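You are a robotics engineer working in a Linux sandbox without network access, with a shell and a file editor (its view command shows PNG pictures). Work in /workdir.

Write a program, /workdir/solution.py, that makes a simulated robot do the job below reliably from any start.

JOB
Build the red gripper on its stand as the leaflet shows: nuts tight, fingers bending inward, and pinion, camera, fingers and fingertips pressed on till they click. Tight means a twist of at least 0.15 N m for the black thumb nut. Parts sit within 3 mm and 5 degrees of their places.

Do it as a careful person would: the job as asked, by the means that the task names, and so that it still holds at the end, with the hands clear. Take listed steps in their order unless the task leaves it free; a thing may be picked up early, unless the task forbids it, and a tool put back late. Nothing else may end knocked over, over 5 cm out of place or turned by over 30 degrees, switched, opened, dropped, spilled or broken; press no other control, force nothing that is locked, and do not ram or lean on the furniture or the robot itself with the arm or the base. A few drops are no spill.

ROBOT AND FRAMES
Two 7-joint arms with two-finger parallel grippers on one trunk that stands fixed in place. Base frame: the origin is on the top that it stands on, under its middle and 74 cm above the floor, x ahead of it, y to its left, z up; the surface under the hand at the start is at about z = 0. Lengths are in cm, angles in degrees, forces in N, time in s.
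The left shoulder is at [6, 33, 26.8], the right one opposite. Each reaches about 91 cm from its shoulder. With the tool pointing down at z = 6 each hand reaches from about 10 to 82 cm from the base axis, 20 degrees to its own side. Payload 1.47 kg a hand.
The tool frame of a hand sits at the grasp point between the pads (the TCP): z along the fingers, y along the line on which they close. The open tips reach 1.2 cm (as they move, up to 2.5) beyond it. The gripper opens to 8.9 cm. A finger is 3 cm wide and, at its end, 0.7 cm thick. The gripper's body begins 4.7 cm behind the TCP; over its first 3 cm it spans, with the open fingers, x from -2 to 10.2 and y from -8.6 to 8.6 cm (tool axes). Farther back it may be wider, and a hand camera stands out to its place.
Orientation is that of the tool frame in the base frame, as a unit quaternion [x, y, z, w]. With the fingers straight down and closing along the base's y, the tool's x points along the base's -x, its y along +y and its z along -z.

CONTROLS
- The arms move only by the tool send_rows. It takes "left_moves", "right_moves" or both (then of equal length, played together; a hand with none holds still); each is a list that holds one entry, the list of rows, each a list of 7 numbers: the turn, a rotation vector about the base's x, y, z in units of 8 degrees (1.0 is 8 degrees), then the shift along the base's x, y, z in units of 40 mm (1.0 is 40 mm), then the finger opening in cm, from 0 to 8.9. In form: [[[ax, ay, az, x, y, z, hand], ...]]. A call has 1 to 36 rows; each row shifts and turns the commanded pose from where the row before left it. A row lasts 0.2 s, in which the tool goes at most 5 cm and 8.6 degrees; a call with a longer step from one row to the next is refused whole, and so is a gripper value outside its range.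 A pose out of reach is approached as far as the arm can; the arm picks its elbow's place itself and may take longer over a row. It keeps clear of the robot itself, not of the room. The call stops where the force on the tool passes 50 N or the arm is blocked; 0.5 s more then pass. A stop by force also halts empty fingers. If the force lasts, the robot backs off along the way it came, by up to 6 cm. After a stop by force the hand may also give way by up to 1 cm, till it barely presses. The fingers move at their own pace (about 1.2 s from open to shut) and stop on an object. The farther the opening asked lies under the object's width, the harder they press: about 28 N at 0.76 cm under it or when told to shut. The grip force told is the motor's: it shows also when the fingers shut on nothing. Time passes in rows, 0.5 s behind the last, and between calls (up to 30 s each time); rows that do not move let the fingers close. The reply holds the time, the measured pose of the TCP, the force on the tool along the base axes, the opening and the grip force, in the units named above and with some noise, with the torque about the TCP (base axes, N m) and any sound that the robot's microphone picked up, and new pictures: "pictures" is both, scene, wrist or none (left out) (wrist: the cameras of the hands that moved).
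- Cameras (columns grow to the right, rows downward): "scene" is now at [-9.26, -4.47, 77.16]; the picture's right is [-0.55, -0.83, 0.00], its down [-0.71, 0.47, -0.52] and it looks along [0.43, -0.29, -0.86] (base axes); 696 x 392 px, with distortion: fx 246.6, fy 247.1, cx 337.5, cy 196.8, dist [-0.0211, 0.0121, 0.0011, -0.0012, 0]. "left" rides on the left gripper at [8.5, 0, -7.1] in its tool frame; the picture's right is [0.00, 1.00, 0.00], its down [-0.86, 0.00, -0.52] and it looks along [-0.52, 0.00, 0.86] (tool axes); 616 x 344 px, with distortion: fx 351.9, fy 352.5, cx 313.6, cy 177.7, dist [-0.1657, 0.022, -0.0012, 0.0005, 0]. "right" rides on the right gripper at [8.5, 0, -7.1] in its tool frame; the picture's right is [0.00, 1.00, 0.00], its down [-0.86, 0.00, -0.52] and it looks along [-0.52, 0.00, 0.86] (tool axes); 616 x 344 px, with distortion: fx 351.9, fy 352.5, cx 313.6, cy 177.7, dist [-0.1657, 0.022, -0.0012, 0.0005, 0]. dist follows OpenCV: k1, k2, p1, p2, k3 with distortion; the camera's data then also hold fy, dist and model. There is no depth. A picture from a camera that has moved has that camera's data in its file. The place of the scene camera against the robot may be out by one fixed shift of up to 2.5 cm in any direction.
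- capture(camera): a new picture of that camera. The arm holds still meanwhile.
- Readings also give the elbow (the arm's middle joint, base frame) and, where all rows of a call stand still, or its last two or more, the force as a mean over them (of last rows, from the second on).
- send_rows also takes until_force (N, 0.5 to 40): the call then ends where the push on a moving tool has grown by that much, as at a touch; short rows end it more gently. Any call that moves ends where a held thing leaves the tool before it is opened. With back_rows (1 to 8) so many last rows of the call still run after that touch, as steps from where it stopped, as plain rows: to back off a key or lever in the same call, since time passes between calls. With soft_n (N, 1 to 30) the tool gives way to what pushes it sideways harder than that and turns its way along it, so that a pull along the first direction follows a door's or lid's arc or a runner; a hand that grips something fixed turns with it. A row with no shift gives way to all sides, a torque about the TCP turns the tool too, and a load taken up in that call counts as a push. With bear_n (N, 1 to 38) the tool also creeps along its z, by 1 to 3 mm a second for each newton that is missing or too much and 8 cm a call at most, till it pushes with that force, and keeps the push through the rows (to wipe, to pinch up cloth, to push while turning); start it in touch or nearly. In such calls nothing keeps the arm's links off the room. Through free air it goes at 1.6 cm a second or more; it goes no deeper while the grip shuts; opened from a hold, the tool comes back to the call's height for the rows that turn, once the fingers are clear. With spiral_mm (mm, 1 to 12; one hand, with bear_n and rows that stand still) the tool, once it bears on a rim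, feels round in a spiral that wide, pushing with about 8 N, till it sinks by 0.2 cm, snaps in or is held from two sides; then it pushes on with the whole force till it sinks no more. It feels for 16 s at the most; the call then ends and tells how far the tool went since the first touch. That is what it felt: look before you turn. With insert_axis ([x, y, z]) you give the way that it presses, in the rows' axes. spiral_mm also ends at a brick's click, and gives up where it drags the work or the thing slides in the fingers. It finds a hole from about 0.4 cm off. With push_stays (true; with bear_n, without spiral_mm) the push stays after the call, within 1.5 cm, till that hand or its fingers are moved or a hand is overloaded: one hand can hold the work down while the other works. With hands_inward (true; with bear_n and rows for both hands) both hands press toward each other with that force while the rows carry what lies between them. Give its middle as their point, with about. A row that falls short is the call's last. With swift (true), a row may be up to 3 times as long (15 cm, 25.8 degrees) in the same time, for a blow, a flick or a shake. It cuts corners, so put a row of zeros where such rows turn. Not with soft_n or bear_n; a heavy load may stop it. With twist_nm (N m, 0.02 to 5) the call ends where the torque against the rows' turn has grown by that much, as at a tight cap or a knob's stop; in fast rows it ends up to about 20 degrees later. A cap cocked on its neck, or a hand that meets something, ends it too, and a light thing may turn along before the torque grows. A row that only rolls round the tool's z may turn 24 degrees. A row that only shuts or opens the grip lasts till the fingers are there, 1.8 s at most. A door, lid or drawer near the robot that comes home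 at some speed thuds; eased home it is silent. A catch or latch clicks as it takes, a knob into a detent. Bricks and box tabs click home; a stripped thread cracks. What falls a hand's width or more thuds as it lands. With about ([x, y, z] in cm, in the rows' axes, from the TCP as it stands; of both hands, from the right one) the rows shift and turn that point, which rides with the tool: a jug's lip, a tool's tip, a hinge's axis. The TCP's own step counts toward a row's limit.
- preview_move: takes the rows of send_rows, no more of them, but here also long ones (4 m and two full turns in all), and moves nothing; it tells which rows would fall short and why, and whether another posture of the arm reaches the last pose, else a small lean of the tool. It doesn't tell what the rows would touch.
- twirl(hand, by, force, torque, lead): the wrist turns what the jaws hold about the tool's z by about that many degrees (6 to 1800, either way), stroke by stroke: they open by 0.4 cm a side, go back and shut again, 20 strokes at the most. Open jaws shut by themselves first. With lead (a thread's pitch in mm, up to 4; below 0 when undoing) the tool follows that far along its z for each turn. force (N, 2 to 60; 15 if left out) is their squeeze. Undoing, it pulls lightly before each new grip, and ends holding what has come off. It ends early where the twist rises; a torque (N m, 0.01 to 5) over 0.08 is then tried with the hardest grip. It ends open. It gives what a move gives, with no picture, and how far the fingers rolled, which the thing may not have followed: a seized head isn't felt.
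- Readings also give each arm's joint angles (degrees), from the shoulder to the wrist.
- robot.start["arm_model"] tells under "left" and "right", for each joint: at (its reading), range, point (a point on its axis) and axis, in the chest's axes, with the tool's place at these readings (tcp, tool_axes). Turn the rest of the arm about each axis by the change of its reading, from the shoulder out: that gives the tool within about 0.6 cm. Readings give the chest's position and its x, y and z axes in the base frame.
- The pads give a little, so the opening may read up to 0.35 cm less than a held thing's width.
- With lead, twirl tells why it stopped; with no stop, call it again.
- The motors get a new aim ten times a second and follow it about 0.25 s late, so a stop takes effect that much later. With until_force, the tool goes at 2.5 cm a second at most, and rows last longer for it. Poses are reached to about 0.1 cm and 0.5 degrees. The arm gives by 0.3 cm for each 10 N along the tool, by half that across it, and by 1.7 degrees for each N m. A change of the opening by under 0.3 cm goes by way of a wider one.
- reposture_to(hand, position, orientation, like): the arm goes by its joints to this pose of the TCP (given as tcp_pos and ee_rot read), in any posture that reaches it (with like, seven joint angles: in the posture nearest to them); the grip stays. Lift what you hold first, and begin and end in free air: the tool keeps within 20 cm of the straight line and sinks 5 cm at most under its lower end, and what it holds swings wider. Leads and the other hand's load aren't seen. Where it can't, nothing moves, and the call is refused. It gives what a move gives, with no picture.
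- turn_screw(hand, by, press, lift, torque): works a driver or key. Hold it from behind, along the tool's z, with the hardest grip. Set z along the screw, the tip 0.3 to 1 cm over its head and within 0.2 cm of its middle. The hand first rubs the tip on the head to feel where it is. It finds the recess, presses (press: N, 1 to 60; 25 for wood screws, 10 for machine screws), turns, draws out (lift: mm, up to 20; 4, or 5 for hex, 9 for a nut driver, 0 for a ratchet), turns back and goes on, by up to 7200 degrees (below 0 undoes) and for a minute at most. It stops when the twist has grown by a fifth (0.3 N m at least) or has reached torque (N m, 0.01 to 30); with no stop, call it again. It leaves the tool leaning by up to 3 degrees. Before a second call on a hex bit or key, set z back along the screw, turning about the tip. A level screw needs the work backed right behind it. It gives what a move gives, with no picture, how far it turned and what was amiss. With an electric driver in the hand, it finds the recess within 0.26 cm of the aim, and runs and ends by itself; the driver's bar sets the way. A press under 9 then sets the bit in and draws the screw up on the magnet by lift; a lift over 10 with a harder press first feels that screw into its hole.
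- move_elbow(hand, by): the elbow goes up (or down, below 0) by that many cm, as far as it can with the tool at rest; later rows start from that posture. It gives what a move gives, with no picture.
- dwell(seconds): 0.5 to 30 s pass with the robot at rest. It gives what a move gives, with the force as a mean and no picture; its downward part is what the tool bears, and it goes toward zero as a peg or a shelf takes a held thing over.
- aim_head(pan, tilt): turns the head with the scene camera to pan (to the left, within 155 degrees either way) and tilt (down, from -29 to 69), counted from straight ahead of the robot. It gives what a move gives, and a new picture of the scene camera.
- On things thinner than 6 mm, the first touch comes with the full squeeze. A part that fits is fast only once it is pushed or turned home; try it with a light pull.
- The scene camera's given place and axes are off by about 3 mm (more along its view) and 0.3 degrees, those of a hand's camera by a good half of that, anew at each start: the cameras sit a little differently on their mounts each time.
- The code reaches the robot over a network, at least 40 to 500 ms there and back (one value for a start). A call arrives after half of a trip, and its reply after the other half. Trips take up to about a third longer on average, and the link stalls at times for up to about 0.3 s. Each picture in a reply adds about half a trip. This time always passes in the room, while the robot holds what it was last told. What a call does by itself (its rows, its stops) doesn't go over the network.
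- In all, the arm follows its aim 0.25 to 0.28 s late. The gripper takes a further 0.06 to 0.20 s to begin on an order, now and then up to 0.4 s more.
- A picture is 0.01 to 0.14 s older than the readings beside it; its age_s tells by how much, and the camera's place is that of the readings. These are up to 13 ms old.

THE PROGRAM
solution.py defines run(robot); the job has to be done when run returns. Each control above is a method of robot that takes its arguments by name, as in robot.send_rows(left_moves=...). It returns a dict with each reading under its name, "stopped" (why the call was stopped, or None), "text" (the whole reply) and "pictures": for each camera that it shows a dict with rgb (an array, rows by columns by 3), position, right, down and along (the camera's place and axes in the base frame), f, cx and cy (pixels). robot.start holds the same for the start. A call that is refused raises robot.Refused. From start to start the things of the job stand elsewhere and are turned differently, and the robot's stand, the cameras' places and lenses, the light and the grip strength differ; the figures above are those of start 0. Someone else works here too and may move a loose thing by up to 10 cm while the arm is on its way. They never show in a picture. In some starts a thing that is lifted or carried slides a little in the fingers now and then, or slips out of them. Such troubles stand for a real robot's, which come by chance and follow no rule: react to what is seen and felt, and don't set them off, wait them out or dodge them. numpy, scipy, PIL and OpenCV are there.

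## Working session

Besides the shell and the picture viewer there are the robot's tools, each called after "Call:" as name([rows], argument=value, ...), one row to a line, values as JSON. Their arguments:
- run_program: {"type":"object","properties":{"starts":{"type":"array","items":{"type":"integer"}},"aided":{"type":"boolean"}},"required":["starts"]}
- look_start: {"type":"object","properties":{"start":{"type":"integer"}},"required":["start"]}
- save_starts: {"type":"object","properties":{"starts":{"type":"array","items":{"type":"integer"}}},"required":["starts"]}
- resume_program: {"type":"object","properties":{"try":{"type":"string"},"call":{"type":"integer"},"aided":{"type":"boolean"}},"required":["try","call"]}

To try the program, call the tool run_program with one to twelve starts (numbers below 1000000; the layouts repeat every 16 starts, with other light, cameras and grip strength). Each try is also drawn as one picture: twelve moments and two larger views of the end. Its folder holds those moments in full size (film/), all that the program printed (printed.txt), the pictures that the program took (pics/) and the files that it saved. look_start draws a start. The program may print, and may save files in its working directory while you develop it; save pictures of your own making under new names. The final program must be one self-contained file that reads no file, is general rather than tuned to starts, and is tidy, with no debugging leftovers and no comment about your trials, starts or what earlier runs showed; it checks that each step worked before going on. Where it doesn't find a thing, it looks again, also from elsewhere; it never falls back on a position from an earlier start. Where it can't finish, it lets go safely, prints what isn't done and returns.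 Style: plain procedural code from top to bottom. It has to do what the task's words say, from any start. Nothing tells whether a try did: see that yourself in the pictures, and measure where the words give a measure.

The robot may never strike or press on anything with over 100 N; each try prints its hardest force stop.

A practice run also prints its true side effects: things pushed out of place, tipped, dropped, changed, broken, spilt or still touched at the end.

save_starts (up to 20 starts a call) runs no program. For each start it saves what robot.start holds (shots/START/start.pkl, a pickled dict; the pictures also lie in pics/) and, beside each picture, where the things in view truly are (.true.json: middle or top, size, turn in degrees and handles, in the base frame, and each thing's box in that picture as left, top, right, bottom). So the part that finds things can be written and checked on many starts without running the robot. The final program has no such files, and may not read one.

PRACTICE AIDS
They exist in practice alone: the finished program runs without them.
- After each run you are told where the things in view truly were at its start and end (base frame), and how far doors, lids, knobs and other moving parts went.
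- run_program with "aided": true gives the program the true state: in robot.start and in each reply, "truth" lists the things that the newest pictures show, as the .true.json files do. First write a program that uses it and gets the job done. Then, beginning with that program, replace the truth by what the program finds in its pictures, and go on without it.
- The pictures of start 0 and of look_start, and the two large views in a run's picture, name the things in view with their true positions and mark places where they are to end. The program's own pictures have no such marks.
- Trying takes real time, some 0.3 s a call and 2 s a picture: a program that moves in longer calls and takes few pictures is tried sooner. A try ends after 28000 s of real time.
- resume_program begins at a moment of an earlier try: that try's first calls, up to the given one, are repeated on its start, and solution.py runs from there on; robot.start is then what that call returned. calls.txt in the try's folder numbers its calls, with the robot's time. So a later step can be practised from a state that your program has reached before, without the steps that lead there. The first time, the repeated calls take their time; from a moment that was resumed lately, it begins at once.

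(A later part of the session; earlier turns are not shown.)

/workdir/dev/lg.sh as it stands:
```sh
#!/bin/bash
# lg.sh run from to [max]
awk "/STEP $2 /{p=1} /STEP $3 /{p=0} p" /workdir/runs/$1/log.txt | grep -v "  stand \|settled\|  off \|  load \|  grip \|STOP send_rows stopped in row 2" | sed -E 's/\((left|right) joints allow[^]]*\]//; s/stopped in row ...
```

Call:
run_program(starts=[16,19,20,21,22,24,25,27,30,31,17,18])

```text
start 16: the program ran to its end; ended at 1376 s after 440 calls; force stops 0; side effects: none; picture: runs/022_start16/film.png
truly, at the start (base frame, cm): servo motor middle [19.5, -9.5, 2.5], turned -153.0 degrees; motor driver middle [21.6, -25.8, 1.6], turned 85.0 degrees; spacer sleeve middle [9.6, -46.5, 1.1], turned 88.0 degrees; spacer sleeve middle [37.4, -14.4, 1.1], turned -113.0 degrees; spacer sleeve middle [17.1, -25.0, 1.1], turned 29.0 degrees; spacer sleeve middle [22.5, -42.8, 1.1], turned 40.0 degrees; guide deck middle [36.5, -24.6, 0.8], turned -79.0 degrees; slotted cover middle [29.6, -90.4, 0.7], turned -5.0 degrees; toothed slider middle [22.0, -31.7, 1.6], turned 37.0 degrees; toothed slider middle [43.5, -71.9, 1.6], turned 148.0 degrees; black thumb nut middle [36.0, -55.4, 1.0], turned -125.0 degrees; black thumb nut middle [19.8, -72.2, 1.0], turned 57.0 degrees; black thumb nut middle [39.1, -40.5, 1.0], turned 45.0 degrees; black thumb nut middle [10.4, -42.2, 1.0], turned -1.0 degrees; brass pinion middle [31.1, -6.9, 0.5], turned 81.0 degrees; gripper finger middle [20.5, -57.9, 2.9], turned -70.0 degrees
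truly, at the end (base frame, cm): servo motor middle [29.3, -47.0, 4.9], turned -90.0 degrees; spacer sleeve middle [26.2, -54.3, 4.9], turned 78.0 degrees; spacer sleeve middle [26.2, -41.8, 4.9], turned 178.0 degrees; spacer sleeve middle [32.4, -54.3, 4.9], turned -1.0 degrees; guide deck middle [29.3, -48.0, 6.8], turned -90.0 degrees; slotted cover middle [29.3, -48.1, 8.3], turned -90.0 degrees; black thumb nut middle [32.4, -41.8, 9.4], turned -88.0 degrees; black thumb nut middle [26.2, -41.8, 9.4], turned -173.0 degrees; black thumb nut middle [32.4, -54.2, 9.4], turned -2.0 degrees; black thumb nut middle [26.2, -54.2, 9.4], turned -47.0 degrees; gripper finger middle [29.4, -44.9, 11.4], turned -90.0 degrees; rubber fingertip middle [29.4, -45.7, 13.9], turned 89.0 degrees; gripper finger middle [29.2, -51.4, 11.4], turned 89.0 degrees; rubber fingertip middle [29.3, -50.6, 13.9], turned 90.0 degrees; palm camera middle [29.3, -48.1, 9.2], turned 178.0 degrees; folded orange t-shirt middle [-18.5, 75.0, 3.1], turned 1.0 degrees
The gripper is built.

start 19: the program ran to its end; ended at 1418 s after 496 calls; force stops 0; side effects: none; picture: runs/022_start19/film.png
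truly, at the start (base frame, cm): servo motor middle [17.1, -24.9, 2.5], turned -86.0 degrees; motor driver middle [11.3, -12.4, 1.6], turned -15.0 degrees; spacer sleeve middle [38.1, -20.7, 1.1], turned 86.0 degrees; spacer sleeve middle [38.4, -24.2, 1.1], turned -17.0 degrees; spacer sleeve middle [45.2, -8.9, 1.1], turned -109.0 degrees; spacer sleeve middle [13.9, -19.8, 1.1], turned -123.0 degrees; guide deck middle [37.0, -10.3, 0.8], turned -86.0 degrees; slotted cover middle [32.7, -45.2, 0.7], turned -9.0 degrees; toothed slider middle [21.4, 12.5, 1.6], turned -46.0 degrees; toothed slider middle [49.2, -65.9, 1.6], turned 131.0 degrees; black thumb nut middle [23.2, -34.0, 1.0], turned 65.0 degrees; black thumb nut middle [24.9, -17.7, 1.0], turned -86.0 degrees; brass pinion middle [18.4, -17.6, 0.5], turned -164.0 degrees; gripper finger middle [7.1, -21.3, 2.9], turned -93.0 degrees; rubber fingertip middle [28.6, -15.0, 1.0], turned 10.0 degrees; gripper finger middle [42.9, -29.5, 2.9], turned 67.0 degrees
truly, at the end (base frame, cm): servo motor middle [29.3, -27.0, 4.9], turned -91.0 degrees; motor driver middle [29.3, -31.7, 4.0], turned 90.0 degrees; spacer sleeve middle [32.4, -34.2, 4.9], turned -12.0 degrees; spacer sleeve middle [26.2, -21.9, 4.9], turned 71.0 degrees; spacer sleeve middle [26.2, -34.2, 4.9], turned 103.0 degrees; guide deck middle [29.3, -28.0, 6.8], turned -90.0 degrees; slotted cover middle [29.3, -28.0, 8.3], turned 90.0 degrees; toothed slider middle [28.6, -26.7, 8.1], turned -90.0 degrees; black thumb nut middle [26.2, -21.8, 9.4], turned -109.0 degrees; black thumb nut middle [32.4, -34.2, 9.4], turned -121.0 degrees; black thumb nut middle [32.4, -21.8, 9.4], turned -146.0 degrees; black thumb nut middle [26.2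, -34.2, 9.4], turned 25.0 degrees; brass pinion middle [29.2, -28.0, 7.1], turned -165.0 degrees; gripper finger middle [29.4, -31.1, 11.4], turned 90.0 degrees; rubber fingertip middle [29.4, -30.3, 13.9], turned -89.0 degrees; gripper finger middle [29.3, -24.7, 11.4], turned -90.0 degrees
The gripper is built.

start 20: the program ran to its end; ended at 1476 s after 450 calls; force stops 0; side effects: none; picture: runs/022_start20/film.png
truly, at the start (base frame, cm): servo motor middle [20.9, -0.3, 2.5], turned -135.0 degrees; motor driver middle [39.4, 46.0, 1.6], turned -92.0 degrees; spacer sleeve middle [38.8, 17.6, 1.1], turned -47.0 degrees; spacer sleeve middle [29.2, 29.9, 1.1], turned -62.0 degrees; guide deck middle [2.4, 48.2, 0.8], turned -116.0 degrees; slotted cover middle [36.2, -1.0, 0.7], turned -79.0 degrees; toothed slider middle [43.5, -14.4, 1.6], turned -29.0 degrees; black thumb nut middle [34.3, 26.9, 1.0], turned 77.0 degrees; black thumb nut middle [11.7, -10.1, 1.0], turned 14.0 degrees; black thumb nut middle [32.2, -17.5, 1.0], turned -39.0 degrees; black thumb nut middle [18.3, -13.7, 1.0], turned 125.0 degrees; brass pinion middle [38.3, 28.6, 0.5], turned 179.0 degrees; gripper finger middle [17.1, 10.5, 2.9], turned 109.0 degrees; rubber fingertip middle [12.7, 12.4, 1.0], turned -5.0 degrees; gripper finger middle [21.3, -7.9, 2.9], turned -83.0 degrees; rubber fingertip middle [10.6, -0.9, 1.0], turned 3.0 degrees
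truly, at the end (base frame, cm): spacer sleeve middle [21.2, 23.2, 4.9], turned 26.0 degrees; spacer sleeve middle [27.4, 23.1, 4.9], turned 44.0 degrees; spacer sleeve middle [27.4, 10.7, 4.9], turned -141.0 degrees; spacer sleeve middle [21.2, 10.8, 4.9], turned -63.0 degrees; guide deck middle [24.2, 17.0, 6.8], turned -90.0 degrees; slotted cover middle [24.2, 16.9, 8.3], turned -90.0 degrees; black thumb nut middle [27.4, 10.8, 9.4], turned 10.0 degrees; black thumb nut middle [21.2, 10.8, 9.4], turned -104.0 degrees; black thumb nut middle [21.2, 23.2, 9.4], turned 96.0 degrees; black thumb nut middle [27.4, 23.2, 9.4], turned -105.0 degrees; gripper finger middle [24.3, 13.7, 11.4], turned 90.0 degrees; rubber fingertip middle [24.3, 19.3, 13.9], turned -91.0 degrees; gripper finger middle [24.3, 20.1, 11.4], turned -91.0 degrees; rubber fingertip middle [24.3, 14.5, 13.9], turned -90.0 degrees; palm camera middle [24.2, 16.9, 9.2], turned -132.0 degrees
The gripper is built.

start 21: the program ran to its end; ended at 1580 s after 467 calls; force stops 0; side effects: none; picture: runs/022_start21/film.png
truly, at the start (base frame, cm): servo motor middle [47.1, 57.0, 2.5], turned 152.0 degrees; motor driver middle [50.5, 48.9, 1.6], turned 43.0 degrees; spacer sleeve middle [35.1, 27.8, 1.1], turned 84.0 degrees; spacer sleeve middle [34.6, 44.8, 1.1], turned -6.0 degrees; spacer sleeve middle [21.9, 26.1, 1.1], turned -110.0 degrees; spacer sleeve middle [26.4, 22.5, 1.1], turned -105.0 degrees; guide deck middle [47.2, 26.8, 0.8], turned -148.0 degrees; slotted cover middle [15.4, 6.4, 0.7], turned -146.0 degrees; toothed slider middle [55.6, 39.7, 1.6], turned 82.0 degrees; toothed slider middle [4.1, 15.0, 1.6], turned 52.0 degrees; black thumb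 nut middle [5.5, -16.0, 1.0], turned -26.0 degrees; black thumb nut middle [34.3, 0.5, 1.0], turned 82.0 degrees; black thumb nut middle [21.6, 17.5, 1.0], turned -177.0 degrees; black thumb nut middle [6.3, -8.1, 1.0], turned -110.0 degrees; brass pinion middle [39.7, 16.2, 0.5], turned 37.0 degrees; gripper finger middle [28.4, 28.6, 2.9], turned -175.0 degrees
truly, at the end (base frame, cm): spacer sleeve middle [27.0, 9.5, 4.9], turned -45.0 degrees; spacer sleeve middle [22.6, 13.9, 4.9], turned 89.0 degrees; guide deck middle [29.2, 16.0, 6.8], turned -135.0 degrees; slotted cover middle [29.1, 16.1, 8.3], turned -135.0 degrees; toothed slider middle [28.8, 14.7, 8.1], turned 45.0 degrees; black thumb nut middle [22.6, 13.9, 9.4], turned -20.0 degrees; black thumb nut middle [35.8, 18.2, 9.4], turned 54.0 degrees; black thumb nut middle [27.0, 9.5, 9.4], turned -168.0 degrees; black thumb nut middle [31.4, 22.6, 9.4], turned -26.0 degrees; gripper finger middle [27.0, 13.8, 11.4], turned 47.0 degrees; rubber fingertip middle [30.9, 17.8, 13.9], turned -135.0 degrees; gripper finger middle [31.5, 18.4, 11.4], turned -135.0 degrees; rubber fingertip middle [27.5, 14.4, 13.9], turned 46.0 degrees; palm camera middle [29.1, 16.1, 9.2], turned 155.0 degrees
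The gripper is built.

start 22: the program ran to its end; ended at 1587 s after 557 calls; force stops 0; side effects: none; picture: runs/022_start22/film.png
truly, at the start (base frame, cm): servo motor middle [15.6, -25.3, 2.5], turned 1.0 degrees; motor driver middle [21.3, -14.6, 1.6], turned 106.0 degrees; spacer sleeve middle [42.8, -18.2, 1.1], turned -10.0 degrees; spacer sleeve middle [21.2, -5.6, 1.1], turned 180.0 degrees; spacer sleeve middle [35.1, 10.8, 1.1], turned -138.0 degrees; spacer sleeve middle [7.0, -3.3, 1.1], turned 57.0 degrees; guide deck middle [33.0, -8.8, 0.8], turned -102.0 degrees; slotted cover middle [31.7, -44.8, 0.7], turned -121.0 degrees; toothed slider middle [20.9, 9.1, 1.6], turned -180.0 degrees; toothed slider middle [24.8, -66.1, 1.6], turned 116.0 degrees; black thumb nut middle [34.2, -67.0, 1.0], turned -26.0 degrees; black thumb nut middle [35.5, -58.2, 1.0], turned 127.0 degrees; black thumb nut middle [22.9, -57.4, 1.0], turned 38.0 degrees; black thumb nut middle [20.6, -38.5, 1.0], turned 142.0 degrees; brass pinion middle [18.0, -20.3, 0.5], turned -169.0 degrees; gripper finger middle [37.4, -26.0, 2.9], turned 136.0 degrees
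truly, at the end (base frame, cm): servo motor middle [29.3, -27.0, 4.9], turned -90.0 degrees; motor driver middle [29.2, -31.6, 4.0], turned -90.0 degrees; spacer sleeve middle [26.2, -34.3, 4.9], turned -136.0 degrees; spacer sleeve middle [32.4, -34.2, 4.9], turned 38.0 degrees; spacer sleeve middle [26.2, -21.8, 4.9], turned 6.0 degrees; guide deck middle [29.3, -28.0, 6.8], turned -90.0 degrees; slotted cover middle [29.3, -28.0, 8.3], turned -90.0 degrees; black thumb nut middle [26.2, -34.2, 9.4], turned -1.0 degrees; black thumb nut middle [26.2, -21.8, 9.4], turned -7.0 degrees; black thumb nut middle [32.4, -21.8, 9.4], turned 40.0 degrees; black thumb nut middle [32.4, -34.2, 9.4], turned 1.0 degrees; brass pinion middle [29.3, -28.0, 7.1], turned -163.0 degrees; gripper finger middle [29.4, -24.8, 11.4], turned -90.0 degrees; rubber fingertip middle [36.1, -31.7, 1.0], turned -88.0 degrees; gripper finger middle [29.4, -31.0, 11.4], turned 91.0 degrees; palm camera middle [29.3, -28.0, 9.2], turned -105.0 degrees
Not done: these parts are not on the stand: fingertip, fingertip

start 24: the program ran to its end; ended at 1646 s after 498 calls; force stops 0; side effects: none; picture: runs/022_start24/film.png
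truly, at the start (base frame, cm): servo motor middle [58.1, 20.1, 2.5], turned 54.0 degrees; motor driver middle [29.5, 39.5, 1.6], turned 37.0 degrees; spacer sleeve middle [56.9, 47.0, 1.1], turned 108.0 degrees; spacer sleeve middle [20.9, 16.5, 1.1], turned 176.0 degrees; spacer sleeve middle [41.0, 9.9, 1.1], turned 47.0 degrees; spacer sleeve middle [41.7, 21.4, 1.1], turned -110.0 degrees; guide deck middle [52.4, 25.2, 0.8], turned -135.0 degrees; slotted cover middle [18.6, -5.4, 0.7], turned -149.0 degrees; toothed slider middle [34.5, 56.1, 1.6], turned 96.0 degrees; toothed slider middle [-9.0, 5.4, 1.6], turned 48.0 degrees; black thumb nut middle [25.3, 7.0, 1.0], turned 100.0 degrees; black thumb nut middle [-1.3, -14.8, 1.0], turned 103.0 degrees; black thumb nut middle [15.5, 24.6, 1.0], turned -161.0 degrees; black thumb nut middle [29.1, -23.1, 1.0], turned 78.0 degrees; brass pinion middle [33.4, 33.5, 0.5], turned -180.0 degrees; gripper finger middle [5.5, 20.2, 2.9], turned -129.0 degrees
truly, at the end (base frame, cm): spacer sleeve middle [27.0, 9.4, 4.9], turned -6.0 degrees; spacer sleeve middle [35.8, 18.3, 4.9], turned 86.0 degrees; spacer sleeve middle [31.4, 22.7, 4.9], turned 147.0 degrees; spacer sleeve middle [22.6, 13.9, 4.9], turned 97.0 degrees; guide deck middle [29.2, 16.0, 6.8], turned -135.0 degrees; slotted cover middle [29.2, 16.0, 8.3], turned -135.0 degrees; toothed slider middle [28.9, 14.7, 8.1], turned 45.0 degrees; black thumb nut middle [35.8, 18.2, 9.4], turned 167.0 degrees; black thumb nut middle [31.4, 22.6, 9.4], turned 165.0 degrees; black thumb nut middle [27.0, 9.5, 9.4], turned -75.0 degrees; black thumb nut middle [22.6, 13.9, 9.4], turned -30.0 degrees; gripper finger middle [27.1, 13.8, 11.4], turned 45.0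 degrees; rubber fingertip middle [27.6, 14.4, 13.9], turned 45.0 degrees; gripper finger middle [31.6, 18.5, 11.4], turned -134.0 degrees; rubber fingertip middle [31.0, 17.9, 13.9], turned 47.0 degrees; palm camera middle [29.2, 16.0, 9.2], turned -12.0 degrees
The gripper is built.

start 25: the program ran to its end; ended at 1447 s after 467 calls; force stops 0; side effects: none; picture: runs/022_start25/film.png
truly, at the start (base frame, cm): servo motor middle [11.1, -20.0, 2.5], turned -74.0 degrees; motor driver middle [21.7, -7.7, 1.6], turned -151.0 degrees; spacer sleeve middle [23.6, -23.0, 1.1], turned -159.0 degrees; spacer sleeve middle [27.7, -26.2, 1.1], turned -142.0 degrees; spacer sleeve middle [36.4, -32.4, 1.1], turned -153.0 degrees; spacer sleeve middle [34.6, -22.9, 1.1], turned 82.0 degrees; guide deck middle [41.4, -22.3, 0.8], turned 90.0 degrees; slotted cover middle [39.9, -56.9, 0.7], turned -100.0 degrees; toothed slider middle [17.3, 3.5, 1.6], turned 66.0 degrees; toothed slider middle [38.6, -44.3, 1.6], turned 82.0 degrees; black thumb nut middle [30.9, -80.2, 1.0], turned -123.0 degrees; black thumb nut middle [22.8, -44.4, 1.0], turned 115.0 degrees; black thumb nut middle [16.7, -73.2, 1.0], turned 89.0 degrees; black thumb nut middle [27.7, -55.3, 1.0], turned -41.0 degrees; brass pinion middle [5.9, -23.6, 0.5], turned -90.0 degrees; gripper finger middle [23.9, -64.0, 2.9], turned 88.0 degrees
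truly, at the end (base frame, cm): servo motor middle [29.3, -37.0, 4.9], turned -90.0 degrees; motor driver middle [29.4, -41.6, 4.0], turned 90.0 degrees; spacer sleeve middle [32.4, -44.2, 4.9], turned 121.0 degrees; spacer sleeve middle [32.5, -31.8, 4.9], turned -147.0 degrees; spacer sleeve middle [26.2, -31.8, 4.9], turned -117.0 degrees; spacer sleeve middle [26.2, -44.1, 4.9], turned -49.0 degrees; guide deck middle [29.4, -38.0, 6.8], turned 90.0 degrees; slotted cover middle [29.2, -38.0, 8.3], turned -90.0 degrees; black thumb nut middle [26.2, -31.8, 9.4], turned 117.0 degrees; black thumb nut middle [32.4, -44.2, 9.4], turned 146.0 degrees; black thumb nut middle [26.2, -44.2, 9.4], turned 130.0 degrees; black thumb nut middle [32.4, -31.8, 9.4], turned -41.0 degrees; brass pinion middle [29.3, -38.0, 7.1], turned 5.0 degrees; gripper finger middle [29.2, -41.4, 11.4], turned 89.0 degrees; rubber fingertip middle [29.3, -35.7, 13.9], turned -91.0 degrees; gripper finger middle [29.3, -34.9, 11.4], turned -90.0 degrees
The gripper is built.

start 27: the program ran to its end; ended at 1784 s after 538 calls; force stops 0; side effects: none; picture: runs/022_start27/film.png
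truly, at the start (base frame, cm): motor driver middle [36.5, 18.4, 1.6], turned 75.0 degrees; spacer sleeve middle [28.2, 40.6, 1.1], turned -104.0 degrees; spacer sleeve middle [17.5, 8.1, 1.1], turned -109.0 degrees; spacer sleeve middle [23.5, 29.5, 1.1], turned -11.0 degrees; spacer sleeve middle [26.0, 56.6, 1.1], turned 35.0 degrees; guide deck middle [33.0, 29.9, 0.8], turned 110.0 degrees; slotted cover middle [29.1, -2.8, 0.7], turned -68.0 degrees; toothed slider middle [21.7, 49.1, 1.6], turned -149.0 degrees; toothed slider middle [30.1, -23.3, 1.6], turned 94.0 degrees; black thumb nut middle [8.3, -22.0, 1.0], turned 92.0 degrees; black thumb nut middle [30.7, 11.3, 1.0], turned -10.0 degrees; black thumb nut middle [4.2, 8.8, 1.0], turned 116.0 degrees; black thumb nut middle [42.5, -5.3, 1.0], turned 122.0 degrees; brass pinion middle [10.3, 26.1, 0.5], turned -155.0 degrees; gripper finger middle [10.7, 20.6, 2.9], turned -103.0 degrees; rubber fingertip middle [6.9, -16.4, 1.0], turned 152.0 degrees
truly, at the end (base frame, cm): spacer sleeve middle [27.4, 23.1, 4.9], turned -105.0 degrees; spacer sleeve middle [27.4, 10.7, 4.9], turned -74.0 degrees; guide deck middle [24.3, 17.0, 6.8], turned 89.0 degrees; slotted cover middle [24.3, 16.9, 8.3], turned -90.0 degrees; toothed slider middle [23.7, 18.4, 8.1], turned -90.0 degrees; black thumb nut middle [21.2, 23.2, 9.4], turned 117.0 degrees; black thumb nut middle [21.2, 10.8, 9.4], turned 97.0 degrees; black thumb nut middle [27.4, 23.2, 9.4], turned 87.0 degrees; black thumb nut middle [27.4, 10.8, 9.4], turned 89.0 degrees; gripper finger middle [24.3, 13.8, 11.4], turned 90.0 degrees; rubber fingertip middle [24.3, 19.5, 13.9], turned -91.0 degrees; gripper finger middle [24.4, 20.3, 11.4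], turned -90.0 degrees; rubber fingertip middle [24.3, 14.6, 13.9], turned -90.0 degrees; palm camera middle [24.3, 16.9, 9.2], turned 44.0 degrees
The gripper is built.

start 30: the program ran to its end; ended at 1446 s after 453 calls; force stops 0; side effects: none; picture: runs/022_start30/film.png
truly, at the start (base frame, cm): servo motor middle [5.7, 14.5, 2.5], turned -93.0 degrees; motor driver middle [10.7, 7.9, 1.6], turned -105.0 degrees; spacer sleeve middle [10.3, 2.2, 1.1], turned 152.0 degrees; spacer sleeve middle [28.0, 40.4, 1.1], turned 164.0 degrees; spacer sleeve middle [36.9, 14.5, 1.1], turned 89.0 degrees; spacer sleeve middle [-3.2, 21.4, 1.1], turned 87.0 degrees; guide deck middle [21.1, 25.1, 0.8], turned -105.0 degrees; slotted cover middle [28.6, -15.8, 0.7], turned -159.0 degrees; toothed slider middle [4.9, -15.1, 1.6], turned 98.0 degrees; black thumb nut middle [-1.4, 10.7, 1.0], turned 168.0 degrees; black thumb nut middle [17.2, -34.9, 1.0], turned 148.0 degrees; black thumb nut middle [35.8, 7.1, 1.0], turned 17.0 degrees; black thumb nut middle [22.7, -6.8, 1.0], turned -176.0 degrees; gripper finger middle [22.9, -29.0, 2.9], turned 76.0 degrees; rubber fingertip middle [10.7, -21.2, 1.0], turned 166.0 degrees; gripper finger middle [36.7, -26.4, 2.9], turned -87.0 degrees
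truly, at the end (base frame, cm): motor driver middle [19.3, 3.4, 4.0], turned -90.0 degrees; spacer sleeve middle [22.4, 0.8, 4.9], turned -108.0 degrees; spacer sleeve middle [22.4, 13.2, 4.9], turned -41.0 degrees; guide deck middle [19.3, 7.0, 6.8], turned -90.0 degrees; slotted cover middle [19.3, 6.9, 8.3], turned -90.0 degrees; black thumb nut middle [16.2, 0.8, 9.4], turned -118.0 degrees; black thumb nut middle [22.4, 13.2, 9.4], turned 109.0 degrees; black thumb nut middle [16.2, 13.2, 9.4], turned -16.0 degrees; black thumb nut middle [22.4, 0.8, 9.4], turned 144.0 degrees; gripper finger middle [19.4, 3.4, 11.4], turned 89.0 degrees; rubber fingertip middle [19.4, 4.2, 13.9], turned 91.0 degrees; gripper finger middle [19.4, 10.0, 11.4], turned -90.0 degrees; rubber fingertip middle [19.4, 9.2, 13.9], turned 90.0 degrees; palm camera middle [19.3, 6.9, 9.2], turned 63.0 degrees; output flange middle [15.3, 70.0, 2.5], turned -78.0 degrees
The gripper is built.

start 31: the program ran to its end; ended at 1726 s after 467 calls; force stops 0; side effects: none; picture: runs/022_start31/film.png
truly, at the start (base frame, cm): servo motor middle [29.6, 3.1, 2.5], turned 175.0 degrees; motor driver middle [35.3, 24.0, 1.6], turned -107.0 degrees; spacer sleeve middle [43.6, 25.4, 1.1], turned 99.0 degrees; spacer sleeve middle [47.1, 18.8, 1.1], turned 82.0 degrees; spacer sleeve middle [61.0, 43.0, 1.1], turned 159.0 degrees; spacer sleeve middle [13.3, 22.2, 1.1], turned 23.0 degrees; guide deck middle [35.6, 45.0, 0.8], turned 106.0 degrees; slotted cover middle [18.6, -25.2, 0.7], turned 18.0 degrees; toothed slider middle [47.9, 28.1, 1.6], turned -54.0 degrees; toothed slider middle [18.4, 17.1, 1.6], turned 68.0 degrees; black thumb nut middle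 [27.5, 32.0, 1.0], turned -27.0 degrees; black thumb nut middle [-6.9, -6.0, 1.0], turned 174.0 degrees; black thumb nut middle [31.3, 9.1, 1.0], turned 65.0 degrees; black thumb nut middle [8.4, -10.2, 1.0], turned -132.0 degrees; brass pinion middle [46.9, 37.9, 0.5], turned 129.0 degrees; gripper finger middle [46.3, 12.1, 2.9], turned -31.0 degrees
truly, at the end (base frame, cm): motor driver middle [26.7, 13.5, 4.0], turned -135.0 degrees; spacer sleeve middle [31.4, 22.6, 4.9], turned 137.0 degrees; spacer sleeve middle [35.8, 18.2, 4.9], turned 14.0 degrees; spacer sleeve middle [22.7, 13.8, 4.9], turned 12.0 degrees; spacer sleeve middle [27.0, 9.4, 4.9], turned 11.0 degrees; guide deck middle [29.2, 16.1, 6.8], turned 45.0 degrees; slotted cover middle [29.2, 16.1, 8.3], turned 44.0 degrees; toothed slider middle [28.8, 14.7, 8.1], turned 44.0 degrees; black thumb nut middle [27.0, 9.5, 9.4], turned -172.0 degrees; black thumb nut middle [22.6, 13.9, 9.4], turned 38.0 degrees; black thumb nut middle [31.4, 22.6, 9.4], turned 97.0 degrees; black thumb nut middle [35.8, 18.2, 9.4], turned -122.0 degrees; gripper finger middle [31.4, 18.3, 11.4], turned -133.0 degrees; rubber fingertip middle [27.5, 14.4, 13.9], turned -136.0 degrees; gripper finger middle [26.9, 13.8, 11.4], turned 44.0 degrees; rubber fingertip middle [30.9, 17.7, 13.9], turned 46.0 degrees
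Not done: these parts may not be tight, clicked in or fully down: nut

start 17: the program ran to its end; ended at 1483 s after 474 calls; force stops 0; side effects: none; picture: runs/022_start17/film.png
truly, at the start (base frame, cm): servo motor middle [19.5, -12.6, 2.5], turned 179.0 degrees; spacer sleeve middle [7.4, 20.4, 1.1], turned 151.0 degrees; spacer sleeve middle [12.1, 18.1, 1.1], turned -71.0 degrees; spacer sleeve middle [30.7, 26.1, 1.1], turned -50.0 degrees; guide deck middle [38.4, 31.5, 0.8], turned -80.0 degrees; slotted cover middle [32.1, -3.8, 0.7], turned 179.0 degrees; toothed slider middle [24.4, 29.9, 1.6], turned 94.0 degrees; toothed slider middle [28.6, -22.1, 1.6], turned 70.0 degrees; black thumb nut middle [12.5, 23.5, 1.0], turned -150.0 degrees; black thumb nut middle [28.0, -16.0, 1.0], turned 85.0 degrees; black thumb nut middle [19.1, 6.0, 1.0], turned -164.0 degrees; black thumb nut middle [23.5, -27.6, 1.0], turned -173.0 degrees; brass pinion middle [39.1, 16.6, 0.5], turned 148.0 degrees; gripper finger middle [11.9, 6.8, 2.9], turned -147.0 degrees; rubber fingertip middle [16.7, 13.5, 1.0], turned -179.0 degrees; gripper finger middle [38.7, -17.1, 2.9], turned -127.0 degrees
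truly, at the end (base frame, cm): spacer sleeve middle [32.5, 5.8, 4.9], turned -162.0 degrees; spacer sleeve middle [32.5, 18.2, 4.9], turned -47.0 degrees; guide deck middle [29.3, 12.0, 6.8], turned -90.0 degrees; slotted cover middle [29.3, 12.0, 8.3], turned -90.0 degrees; black thumb nut middle [26.2, 5.8, 9.4], turned 149.0 degrees; black thumb nut middle [26.2, 18.2, 9.4], turned 145.0 degrees; black thumb nut middle [32.4, 18.2, 9.4], turned -101.0 degrees; black thumb nut middle [32.4, 5.8, 9.4], turned 61.0 degrees; gripper finger middle [29.3, 15.0, 11.4], turned -89.0 degrees; rubber fingertip middle [29.3, 14.2, 13.9], turned -89.0 degrees; gripper finger middle [29.4, 8.4, 11.4], turned 92.0 degrees; rubber fingertip middle [29.3, 9.2, 13.9], turned -88.0 degrees; palm camera middle [29.3, 12.0, 9.2], turned 101.0 degrees
The gripper is built.

start 18: the program ran to its end; ended at 1484 s after 472 calls; force stops 0; side effects: none; picture: runs/022_start18/film.png
truly, at the start (base frame, cm): servo motor middle [41.0, 7.0, 2.5], turned -159.0 degrees; motor driver middle [53.9, 37.5, 1.6], turned -63.0 degrees; spacer sleeve middle [24.4, 21.8, 1.1], turned -92.0 degrees; spacer sleeve middle [19.4, 11.1, 1.1], turned -27.0 degrees; spacer sleeve middle [15.2, 24.3, 1.1], turned 101.0 degrees; spacer sleeve middle [29.6, 25.2, 1.1], turned 125.0 degrees; guide deck middle [40.5, 21.8, 0.8], turned -79.0 degrees; slotted cover middle [36.1, -6.4, 0.7], turned -70.0 degrees; toothed slider middle [20.9, 34.0, 1.6], turned -60.0 degrees; toothed slider middle [15.4, 1.9, 1.6], turned -150.0 degrees; black thumb nut middle [14.4, 8.7, 1.0], turned 172.0 degrees; black thumb nut middle [31.2, -22.2, 1.0], turned 93.0 degrees; black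 thumb nut middle [24.3, -17.3, 1.0], turned -20.0 degrees; black thumb nut middle [22.9, -4.8, 1.0], turned 102.0 degrees; gripper finger middle [10.0, -12.7, 2.9], turned -160.0 degrees; rubber fingertip middle [23.0, -12.4, 1.0], turned 174.0 degrees
truly, at the end (base frame, cm): spacer sleeve middle [32.5, 18.2, 4.9], turned -47.0 degrees; spacer sleeve middle [32.4, 5.8, 4.9], turned 10.0 degrees; guide deck middle [29.4, 12.0, 6.8], turned -90.0 degrees; slotted cover middle [29.4, 12.0, 8.3], turned -90.0 degrees; toothed slider middle [28.7, 13.3, 8.1], turned -91.0 degrees; black thumb nut middle [32.4, 5.8, 9.4], turned -113.0 degrees; black thumb nut middle [26.2, 5.8, 9.4], turned 106.0 degrees; black thumb nut middle [26.2, 18.2, 9.4], turned 135.0 degrees; black thumb nut middle [32.4, 18.2, 9.4], turned -172.0 degrees; gripper finger middle [29.4, 8.5, 11.4], turned 90.0 degrees; rubber fingertip middle [29.4, 9.3, 13.9], turned -90.0 degrees; gripper finger middle [29.4, 15.2, 11.4], turned -91.0 degrees; rubber fingertip middle [29.4, 14.4, 13.9], turned 90.0 degrees; palm camera middle [29.4, 12.0, 9.2], turned -102.0 degrees
The gripper is built.
```

```bash
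cd /workdir; for s in 16 17 18 19 20 21 22 24 25 27 30 31; do f=runs/022_start$s/log.txt; echo "$s: SLID $(grep -c SLID $f) LOST $(grep -c LOST $f) REF $(grep -c REFUSED $f) noway $(grep -c 'no way' $f) spiral $(grep -c spiral $f) set $(grep -c 'set down' $f) fetch $(grep -c ' fetch ' $f) unseen $(grep -c 'seen ()' $f) peer $(grep -c peer $f) blocked $(grep -c 'down True' $f) pressed $(grep -c pressed $f) bad $(grep 'fastened' $f | grep -c False) STOP $(grep STOP $f | grep -vc 'twirl\|row 2') cpu $(grep STEP $f | tail -1 | awk '{print $NF}')"; done; dev/lg.sh 022_start22 18 99 70
```

```text
16: SLID 0 LOST 0 REF 3 noway 3 spiral 6 set 3 fetch 25 unseen 1 peer 0 blocked 0 pressed 0 bad 0 STOP 0 cpu 69.698
17: SLID 0 LOST 0 REF 12 noway 14 spiral 7 set 1 fetch 25 unseen 1 peer 0 blocked 0 pressed 0 bad 0 STOP 0 cpu 83.534
18: SLID 0 LOST 0 REF 20 noway 23 spiral 5 set 1 fetch 23 unseen 0 peer 1 blocked 0 pressed 0 bad 0 STOP 0 cpu 63.865
19: SLID 0 LOST 0 REF 33 noway 40 spiral 4 set 2 fetch 26 unseen 0 peer 0 blocked 0 pressed 0 bad 0 STOP 0 cpu 70.566
20: SLID 0 LOST 0 REF 7 noway 8 spiral 6 set 2 fetch 22 unseen 0 peer 0 blocked 0 pressed 0 bad 0 STOP 0 cpu 70.067
21: SLID 0 LOST 0 REF 19 noway 23 spiral 2 set 0 fetch 26 unseen 1 peer 0 blocked 0 pressed 0 bad 0 STOP 0 cpu 85.209
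22: SLID 0 LOST 0 REF 16 noway 18 spiral 4 set 1 fetch 46 unseen 3 peer 3 blocked 24 pressed 0 bad 0 STOP 0 cpu 81.317
24: SLID 0 LOST 0 REF 10 noway 12 spiral 10 set 3 fetch 27 unseen 1 peer 0 blocked 0 pressed 0 bad 0 STOP 0 cpu 68.028
25: SLID 0 LOST 0 REF 5 noway 6 spiral 8 set 4 fetch 24 unseen 0 peer 0 blocked 0 pressed 0 bad 0 STOP 0 cpu 63.185
27: SLID 0 LOST 0 REF 6 noway 8 spiral 2 set 4 fetch 29 unseen 1 peer 2 blocked 2 pressed 0 bad 0 STOP 0 cpu 97.548
30: SLID 0 LOST 0 REF 0 noway 0 spiral 3 set 2 fetch 24 unseen 1 peer 0 blocked 0 pressed 0 bad 0 STOP 0 cpu 80.469
31: SLID 0 LOST 0 REF 2 noway 6 spiral 12 set 1 fetch 28 unseen 1 peer 0 blocked 0 pressed 0 bad 1 STOP 0 cpu 81.812
1341 #431 === STEP 18 fingertip cpu 81.317
1341 #431 fetch fingertip right [ 10.226 -40.575] 0.000 1.202 (0 0 -30 0.900 0) [-47 -31 -45 178 -18  57  27] False 28.865 0.251
1346 #434   seen (([ 10.3   -40.619] 0.761 0.720 0.000))
1351 #436   down True [-0.078 -0.578  1.9  ]
1353 #437 fetch fingertip right [ 10.3   -40.619] 0.000 1.101 (0 0 58 -0.900 0) [-136   18   45  156   -3   69 -166] False 33.007 0.385
1358 #439   seen (([ 10.246 -40.618] 0.940 0.812 0.000))
1361 #440   down True [ 0.038 -0.367  1.197]
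1363 #441 fetch fingertip right [ 10.246 -40.618] 0.000 1.282 (0 0 -30 0.900 0) [-48 -31 -45 178 -17  57  27] False 33.251 0.280
1368 #443   seen (([ 10.296 -40.636] 0.770 0.730 0.000))
1373 #445   down True [-0.063 -0.562  1.73 ]
1375 #446 fetch fingertip right [ 10.296 -40.636] 0.000 1.115 (0 0 58 -0.900 0) [-136   18   45  156   -3   69 -166] False 36.937 0.400
1380 #448   seen (([ 10.258 -40.655] 0.878 0.799 0.000))
1383 #449   down True [ 0.004 -0.38   1.217]
1385 #450 fetch fingertip right [ 10.258 -40.655] 0.000 1.238 (0 0 -30 0.900 0) [-48 -31 -45 178 -17  57  27] False 36.828 0.320
1390 #452   seen (([ 10.314 -40.63 ] 0.767 0.750 0.000))
1394 #454   down True [-0.092 -0.527  1.821]
1396 #455 fetch fingertip right [ 10.314 -40.63 ] 0.000 1.133 (0 0 58 -0.900 0) [-135   18   45  156   -3   69 -166] False 40.937 0.400
1401 #457   seen (([ 10.25  -40.627] 0.893 0.827 0.000))
1405 #458   down True [-0.014 -0.479  1.227]
1407 #459 fetch fingertip right [ 10.25  -40.627] 0.000 1.273 (0 0 -30 0.900 0.700) [-49 -34 -45 178 -18  60  29] False 42.435 0.214
1412 #461   seen (([ 10.284 -40.635] 0.783 0.733 0.000))
1416 #463   down True [-0.083 -0.571  1.771]
1418 #464 fetch fingertip right [ 10.284 -40.635] 0.000 1.124 (0 0 -30 0.900 0) [-48 -31 -45 178 -17  57  27] False 44.080 0.305
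1419 #466   seen (([ 10.311 -40.676] 0.751 0.718 0.000))
1422 #467   down True [-0.002 -0.49   1.76 ]
1424 #468 fetch fingertip right [ 10.311 -40.676] 0.000 1.093 (0 0 58 -0.900 0) [-135   18   45  155   -3   69 -166] False 44.734 0.454
1431 #471   seen (([ 10.238 -40.616] 0.920 0.798 0.000))
1435 #473   down True [-0.051 -0.477  1.267]
1437 #474 fetch fingertip right [ 10.238 -40.616] 0.000 1.258 (0 0 58 -0.900 0) [-135   18   45  156   -3   69 -166] False 48.145 0.387
1438 #476   seen (([ 10.233 -40.632] 0.928 0.795 0.000))
1442 #477   down True [ 0.004 -0.414  1.227]
1444 #478 fetch fingertip right [ 10.233 -40.632] 0.000 1.260 (0 0 -30 0.900 0) [-48 -31 -45 178 -17  57  27] False 49.103 0.289
1450 #481   seen (([ 10.303 -40.579] 0.792 0.796 0.000))
1455 #483   down True [-0.021 -0.607  1.731]
1457 #484 fetch fingertip right [ 10.303 -40.579] 0.000 1.192 (0 0 58 -0.900 0) [-135   18   45  156   -3   69 -166] False 53.151 0.355
1462 #486   seen (([ 10.227 -40.639] 0.891 0.812 0.000))
1466 #487   down True [ 0.058 -0.407  1.097]
1468 #488 fetch fingertip right [ 10.227 -40.639] 0.000 1.257 (0 0 -30 0.900 0) [-48 -31 -45 178 -17  57  27] False 53.077 0.295
1472 #490   seen (([ 10.307 -40.645] 0.760 0.756 0.000))
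1477 #492   down True [-0.133 -0.592  1.871]
1479 #493 fetch fingertip right [ 10.307 -40.645] 0.000 1.136 (0 0 58 -0.900 0) [-136   18   45  156   -3   69 -166] False 56.892 0.411
1484 #495   seen (([ 10.245 -40.618] 0.902 0.777 0.000))
1488 #496   down True [-0.042 -0.458  1.248]
1490 #497 fetch fingertip right [ 10.245 -40.618] 0.000 1.228 (0 0 -30 0.900 0.700) [-49 -34 -45 178 -18  60  29] False 58.528 0.205
1494 #499   seen (([ 10.291 -40.623] 0.788 0.764 0.000))
1499 #501   down True [-0.057 -0.603  1.701]
1501 #502 fetch fingertip right [ 10.291 -40.623] 0.000 1.158 (0 0 -30 0.900 0) [-48 -31 -45 178 -17  57  27] False 60.226 0.294
1502 #504   seen (([ 10.294 -40.664] 0.764 0.748 0.000))
1505 #505   down True [-0.094 -0.573  1.821]
1507 #506 fetch fingertip right [ 10.294 -40.664] 0.000 1.130 (0 0 58 -0.900 0) [-136   18   45  156   -3   69 -166] False 60.822 0.429
1512 #508   seen (([ 10.246 -40.629] 0.891 0.807 0.000))
1516 #509   down True [-0.043 -0.447  1.148]
1518 #510 fetch fingertip right [ 10.246 -40.629] 0.000 1.253 (0 0 58 -0.900 0) [-136   18   45  156   -3   69 -166] False 64.204 0.386
1519 #512   seen (([ 10.234 -40.636] 0.887 0.835 0.000))
1523 #513   down True [ 0.011 -0.44   1.229]
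1525 #514 fetch fingertip right [ 10.234 -40.636] 0.000 1.278 (0 0 -30 0.900 0.700) [-49 -34 -45 178 -18  60  29] False 66.242 0.219
1530 #516   seen (([ 10.31 -40.65] 0.801 0.753 0.000))
1534 #518   down True [-0.116 -0.536  1.812]
1536 #519 fetch fingertip right [ 10.31 -40.65] 0.000 1.153 (0 0 -30 0.900 0) [-48 -31 -45 178 -17  57  27] False 67.925 0.325
1538 #521   seen (([ 10.285 -40.587] 0.770 0.823 0.000))
1542 #523   down True [-0.054 -0.66   1.792]
1544 #524 fetch fingertip right [ 10.285 -40.587] 0.000 1.208 (0 0 58 -0.900 0) [-135   18   45  156   -3   69 -166] False 69.162 0.352
1549 #526   seen (([ 10.235 -40.645] 0.941 0.839 0.000))
1553 #527   down True [ 0.018 -0.4    1.168]
1556 #528 fetch fingertip right [ 10.235 -40.645] 0.000 1.309 (0 0 58 -0.900 0) [-136   18   45  156   -3   69 -166] False 72.433 0.400
1557 #530   seen (([ 10.251 -40.617] 0.901 0.788 0.000))
1561 #531   down True [-0.064 -0.438  1.199]
1563 #532 fetch fingertip right [ 10.251 -40.617] 0.000 1.239 (0 0 -30 0.900 0.700) [-48 -34 -45 178 -18  60  29] False 74.346 0.209
1568 #534   seen (([ 10.311 -40.601] 0.789 0.778 0.000))
1571 #535   down True [ 0.062 -0.613  2.002]
```

```bash
cd /workdir && wc -l src/*.py && ls runs | tail -20
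```

```text
   137 src/10_geom.py
    70 src/20_models.py
   125 src/30_edges.py
   168 src/40_kin.py
    93 src/45_move.py
   142 src/47_travel.py
    96 src/50_bench.py
   398 src/55_find.py
   211 src/60_grasp.py
    69 src/62_search.py
   469 src/65_work.py
    77 src/90_run.py
  2055 total
016_start2
016_start7
017_start7
018_start11
019_start11
020_start11
020_start15
021_start11
022_start16
022_start17
022_start18
022_start19
022_start20
022_start21
022_start22
022_start24
022_start25
022_start27
022_start30
022_start31
```

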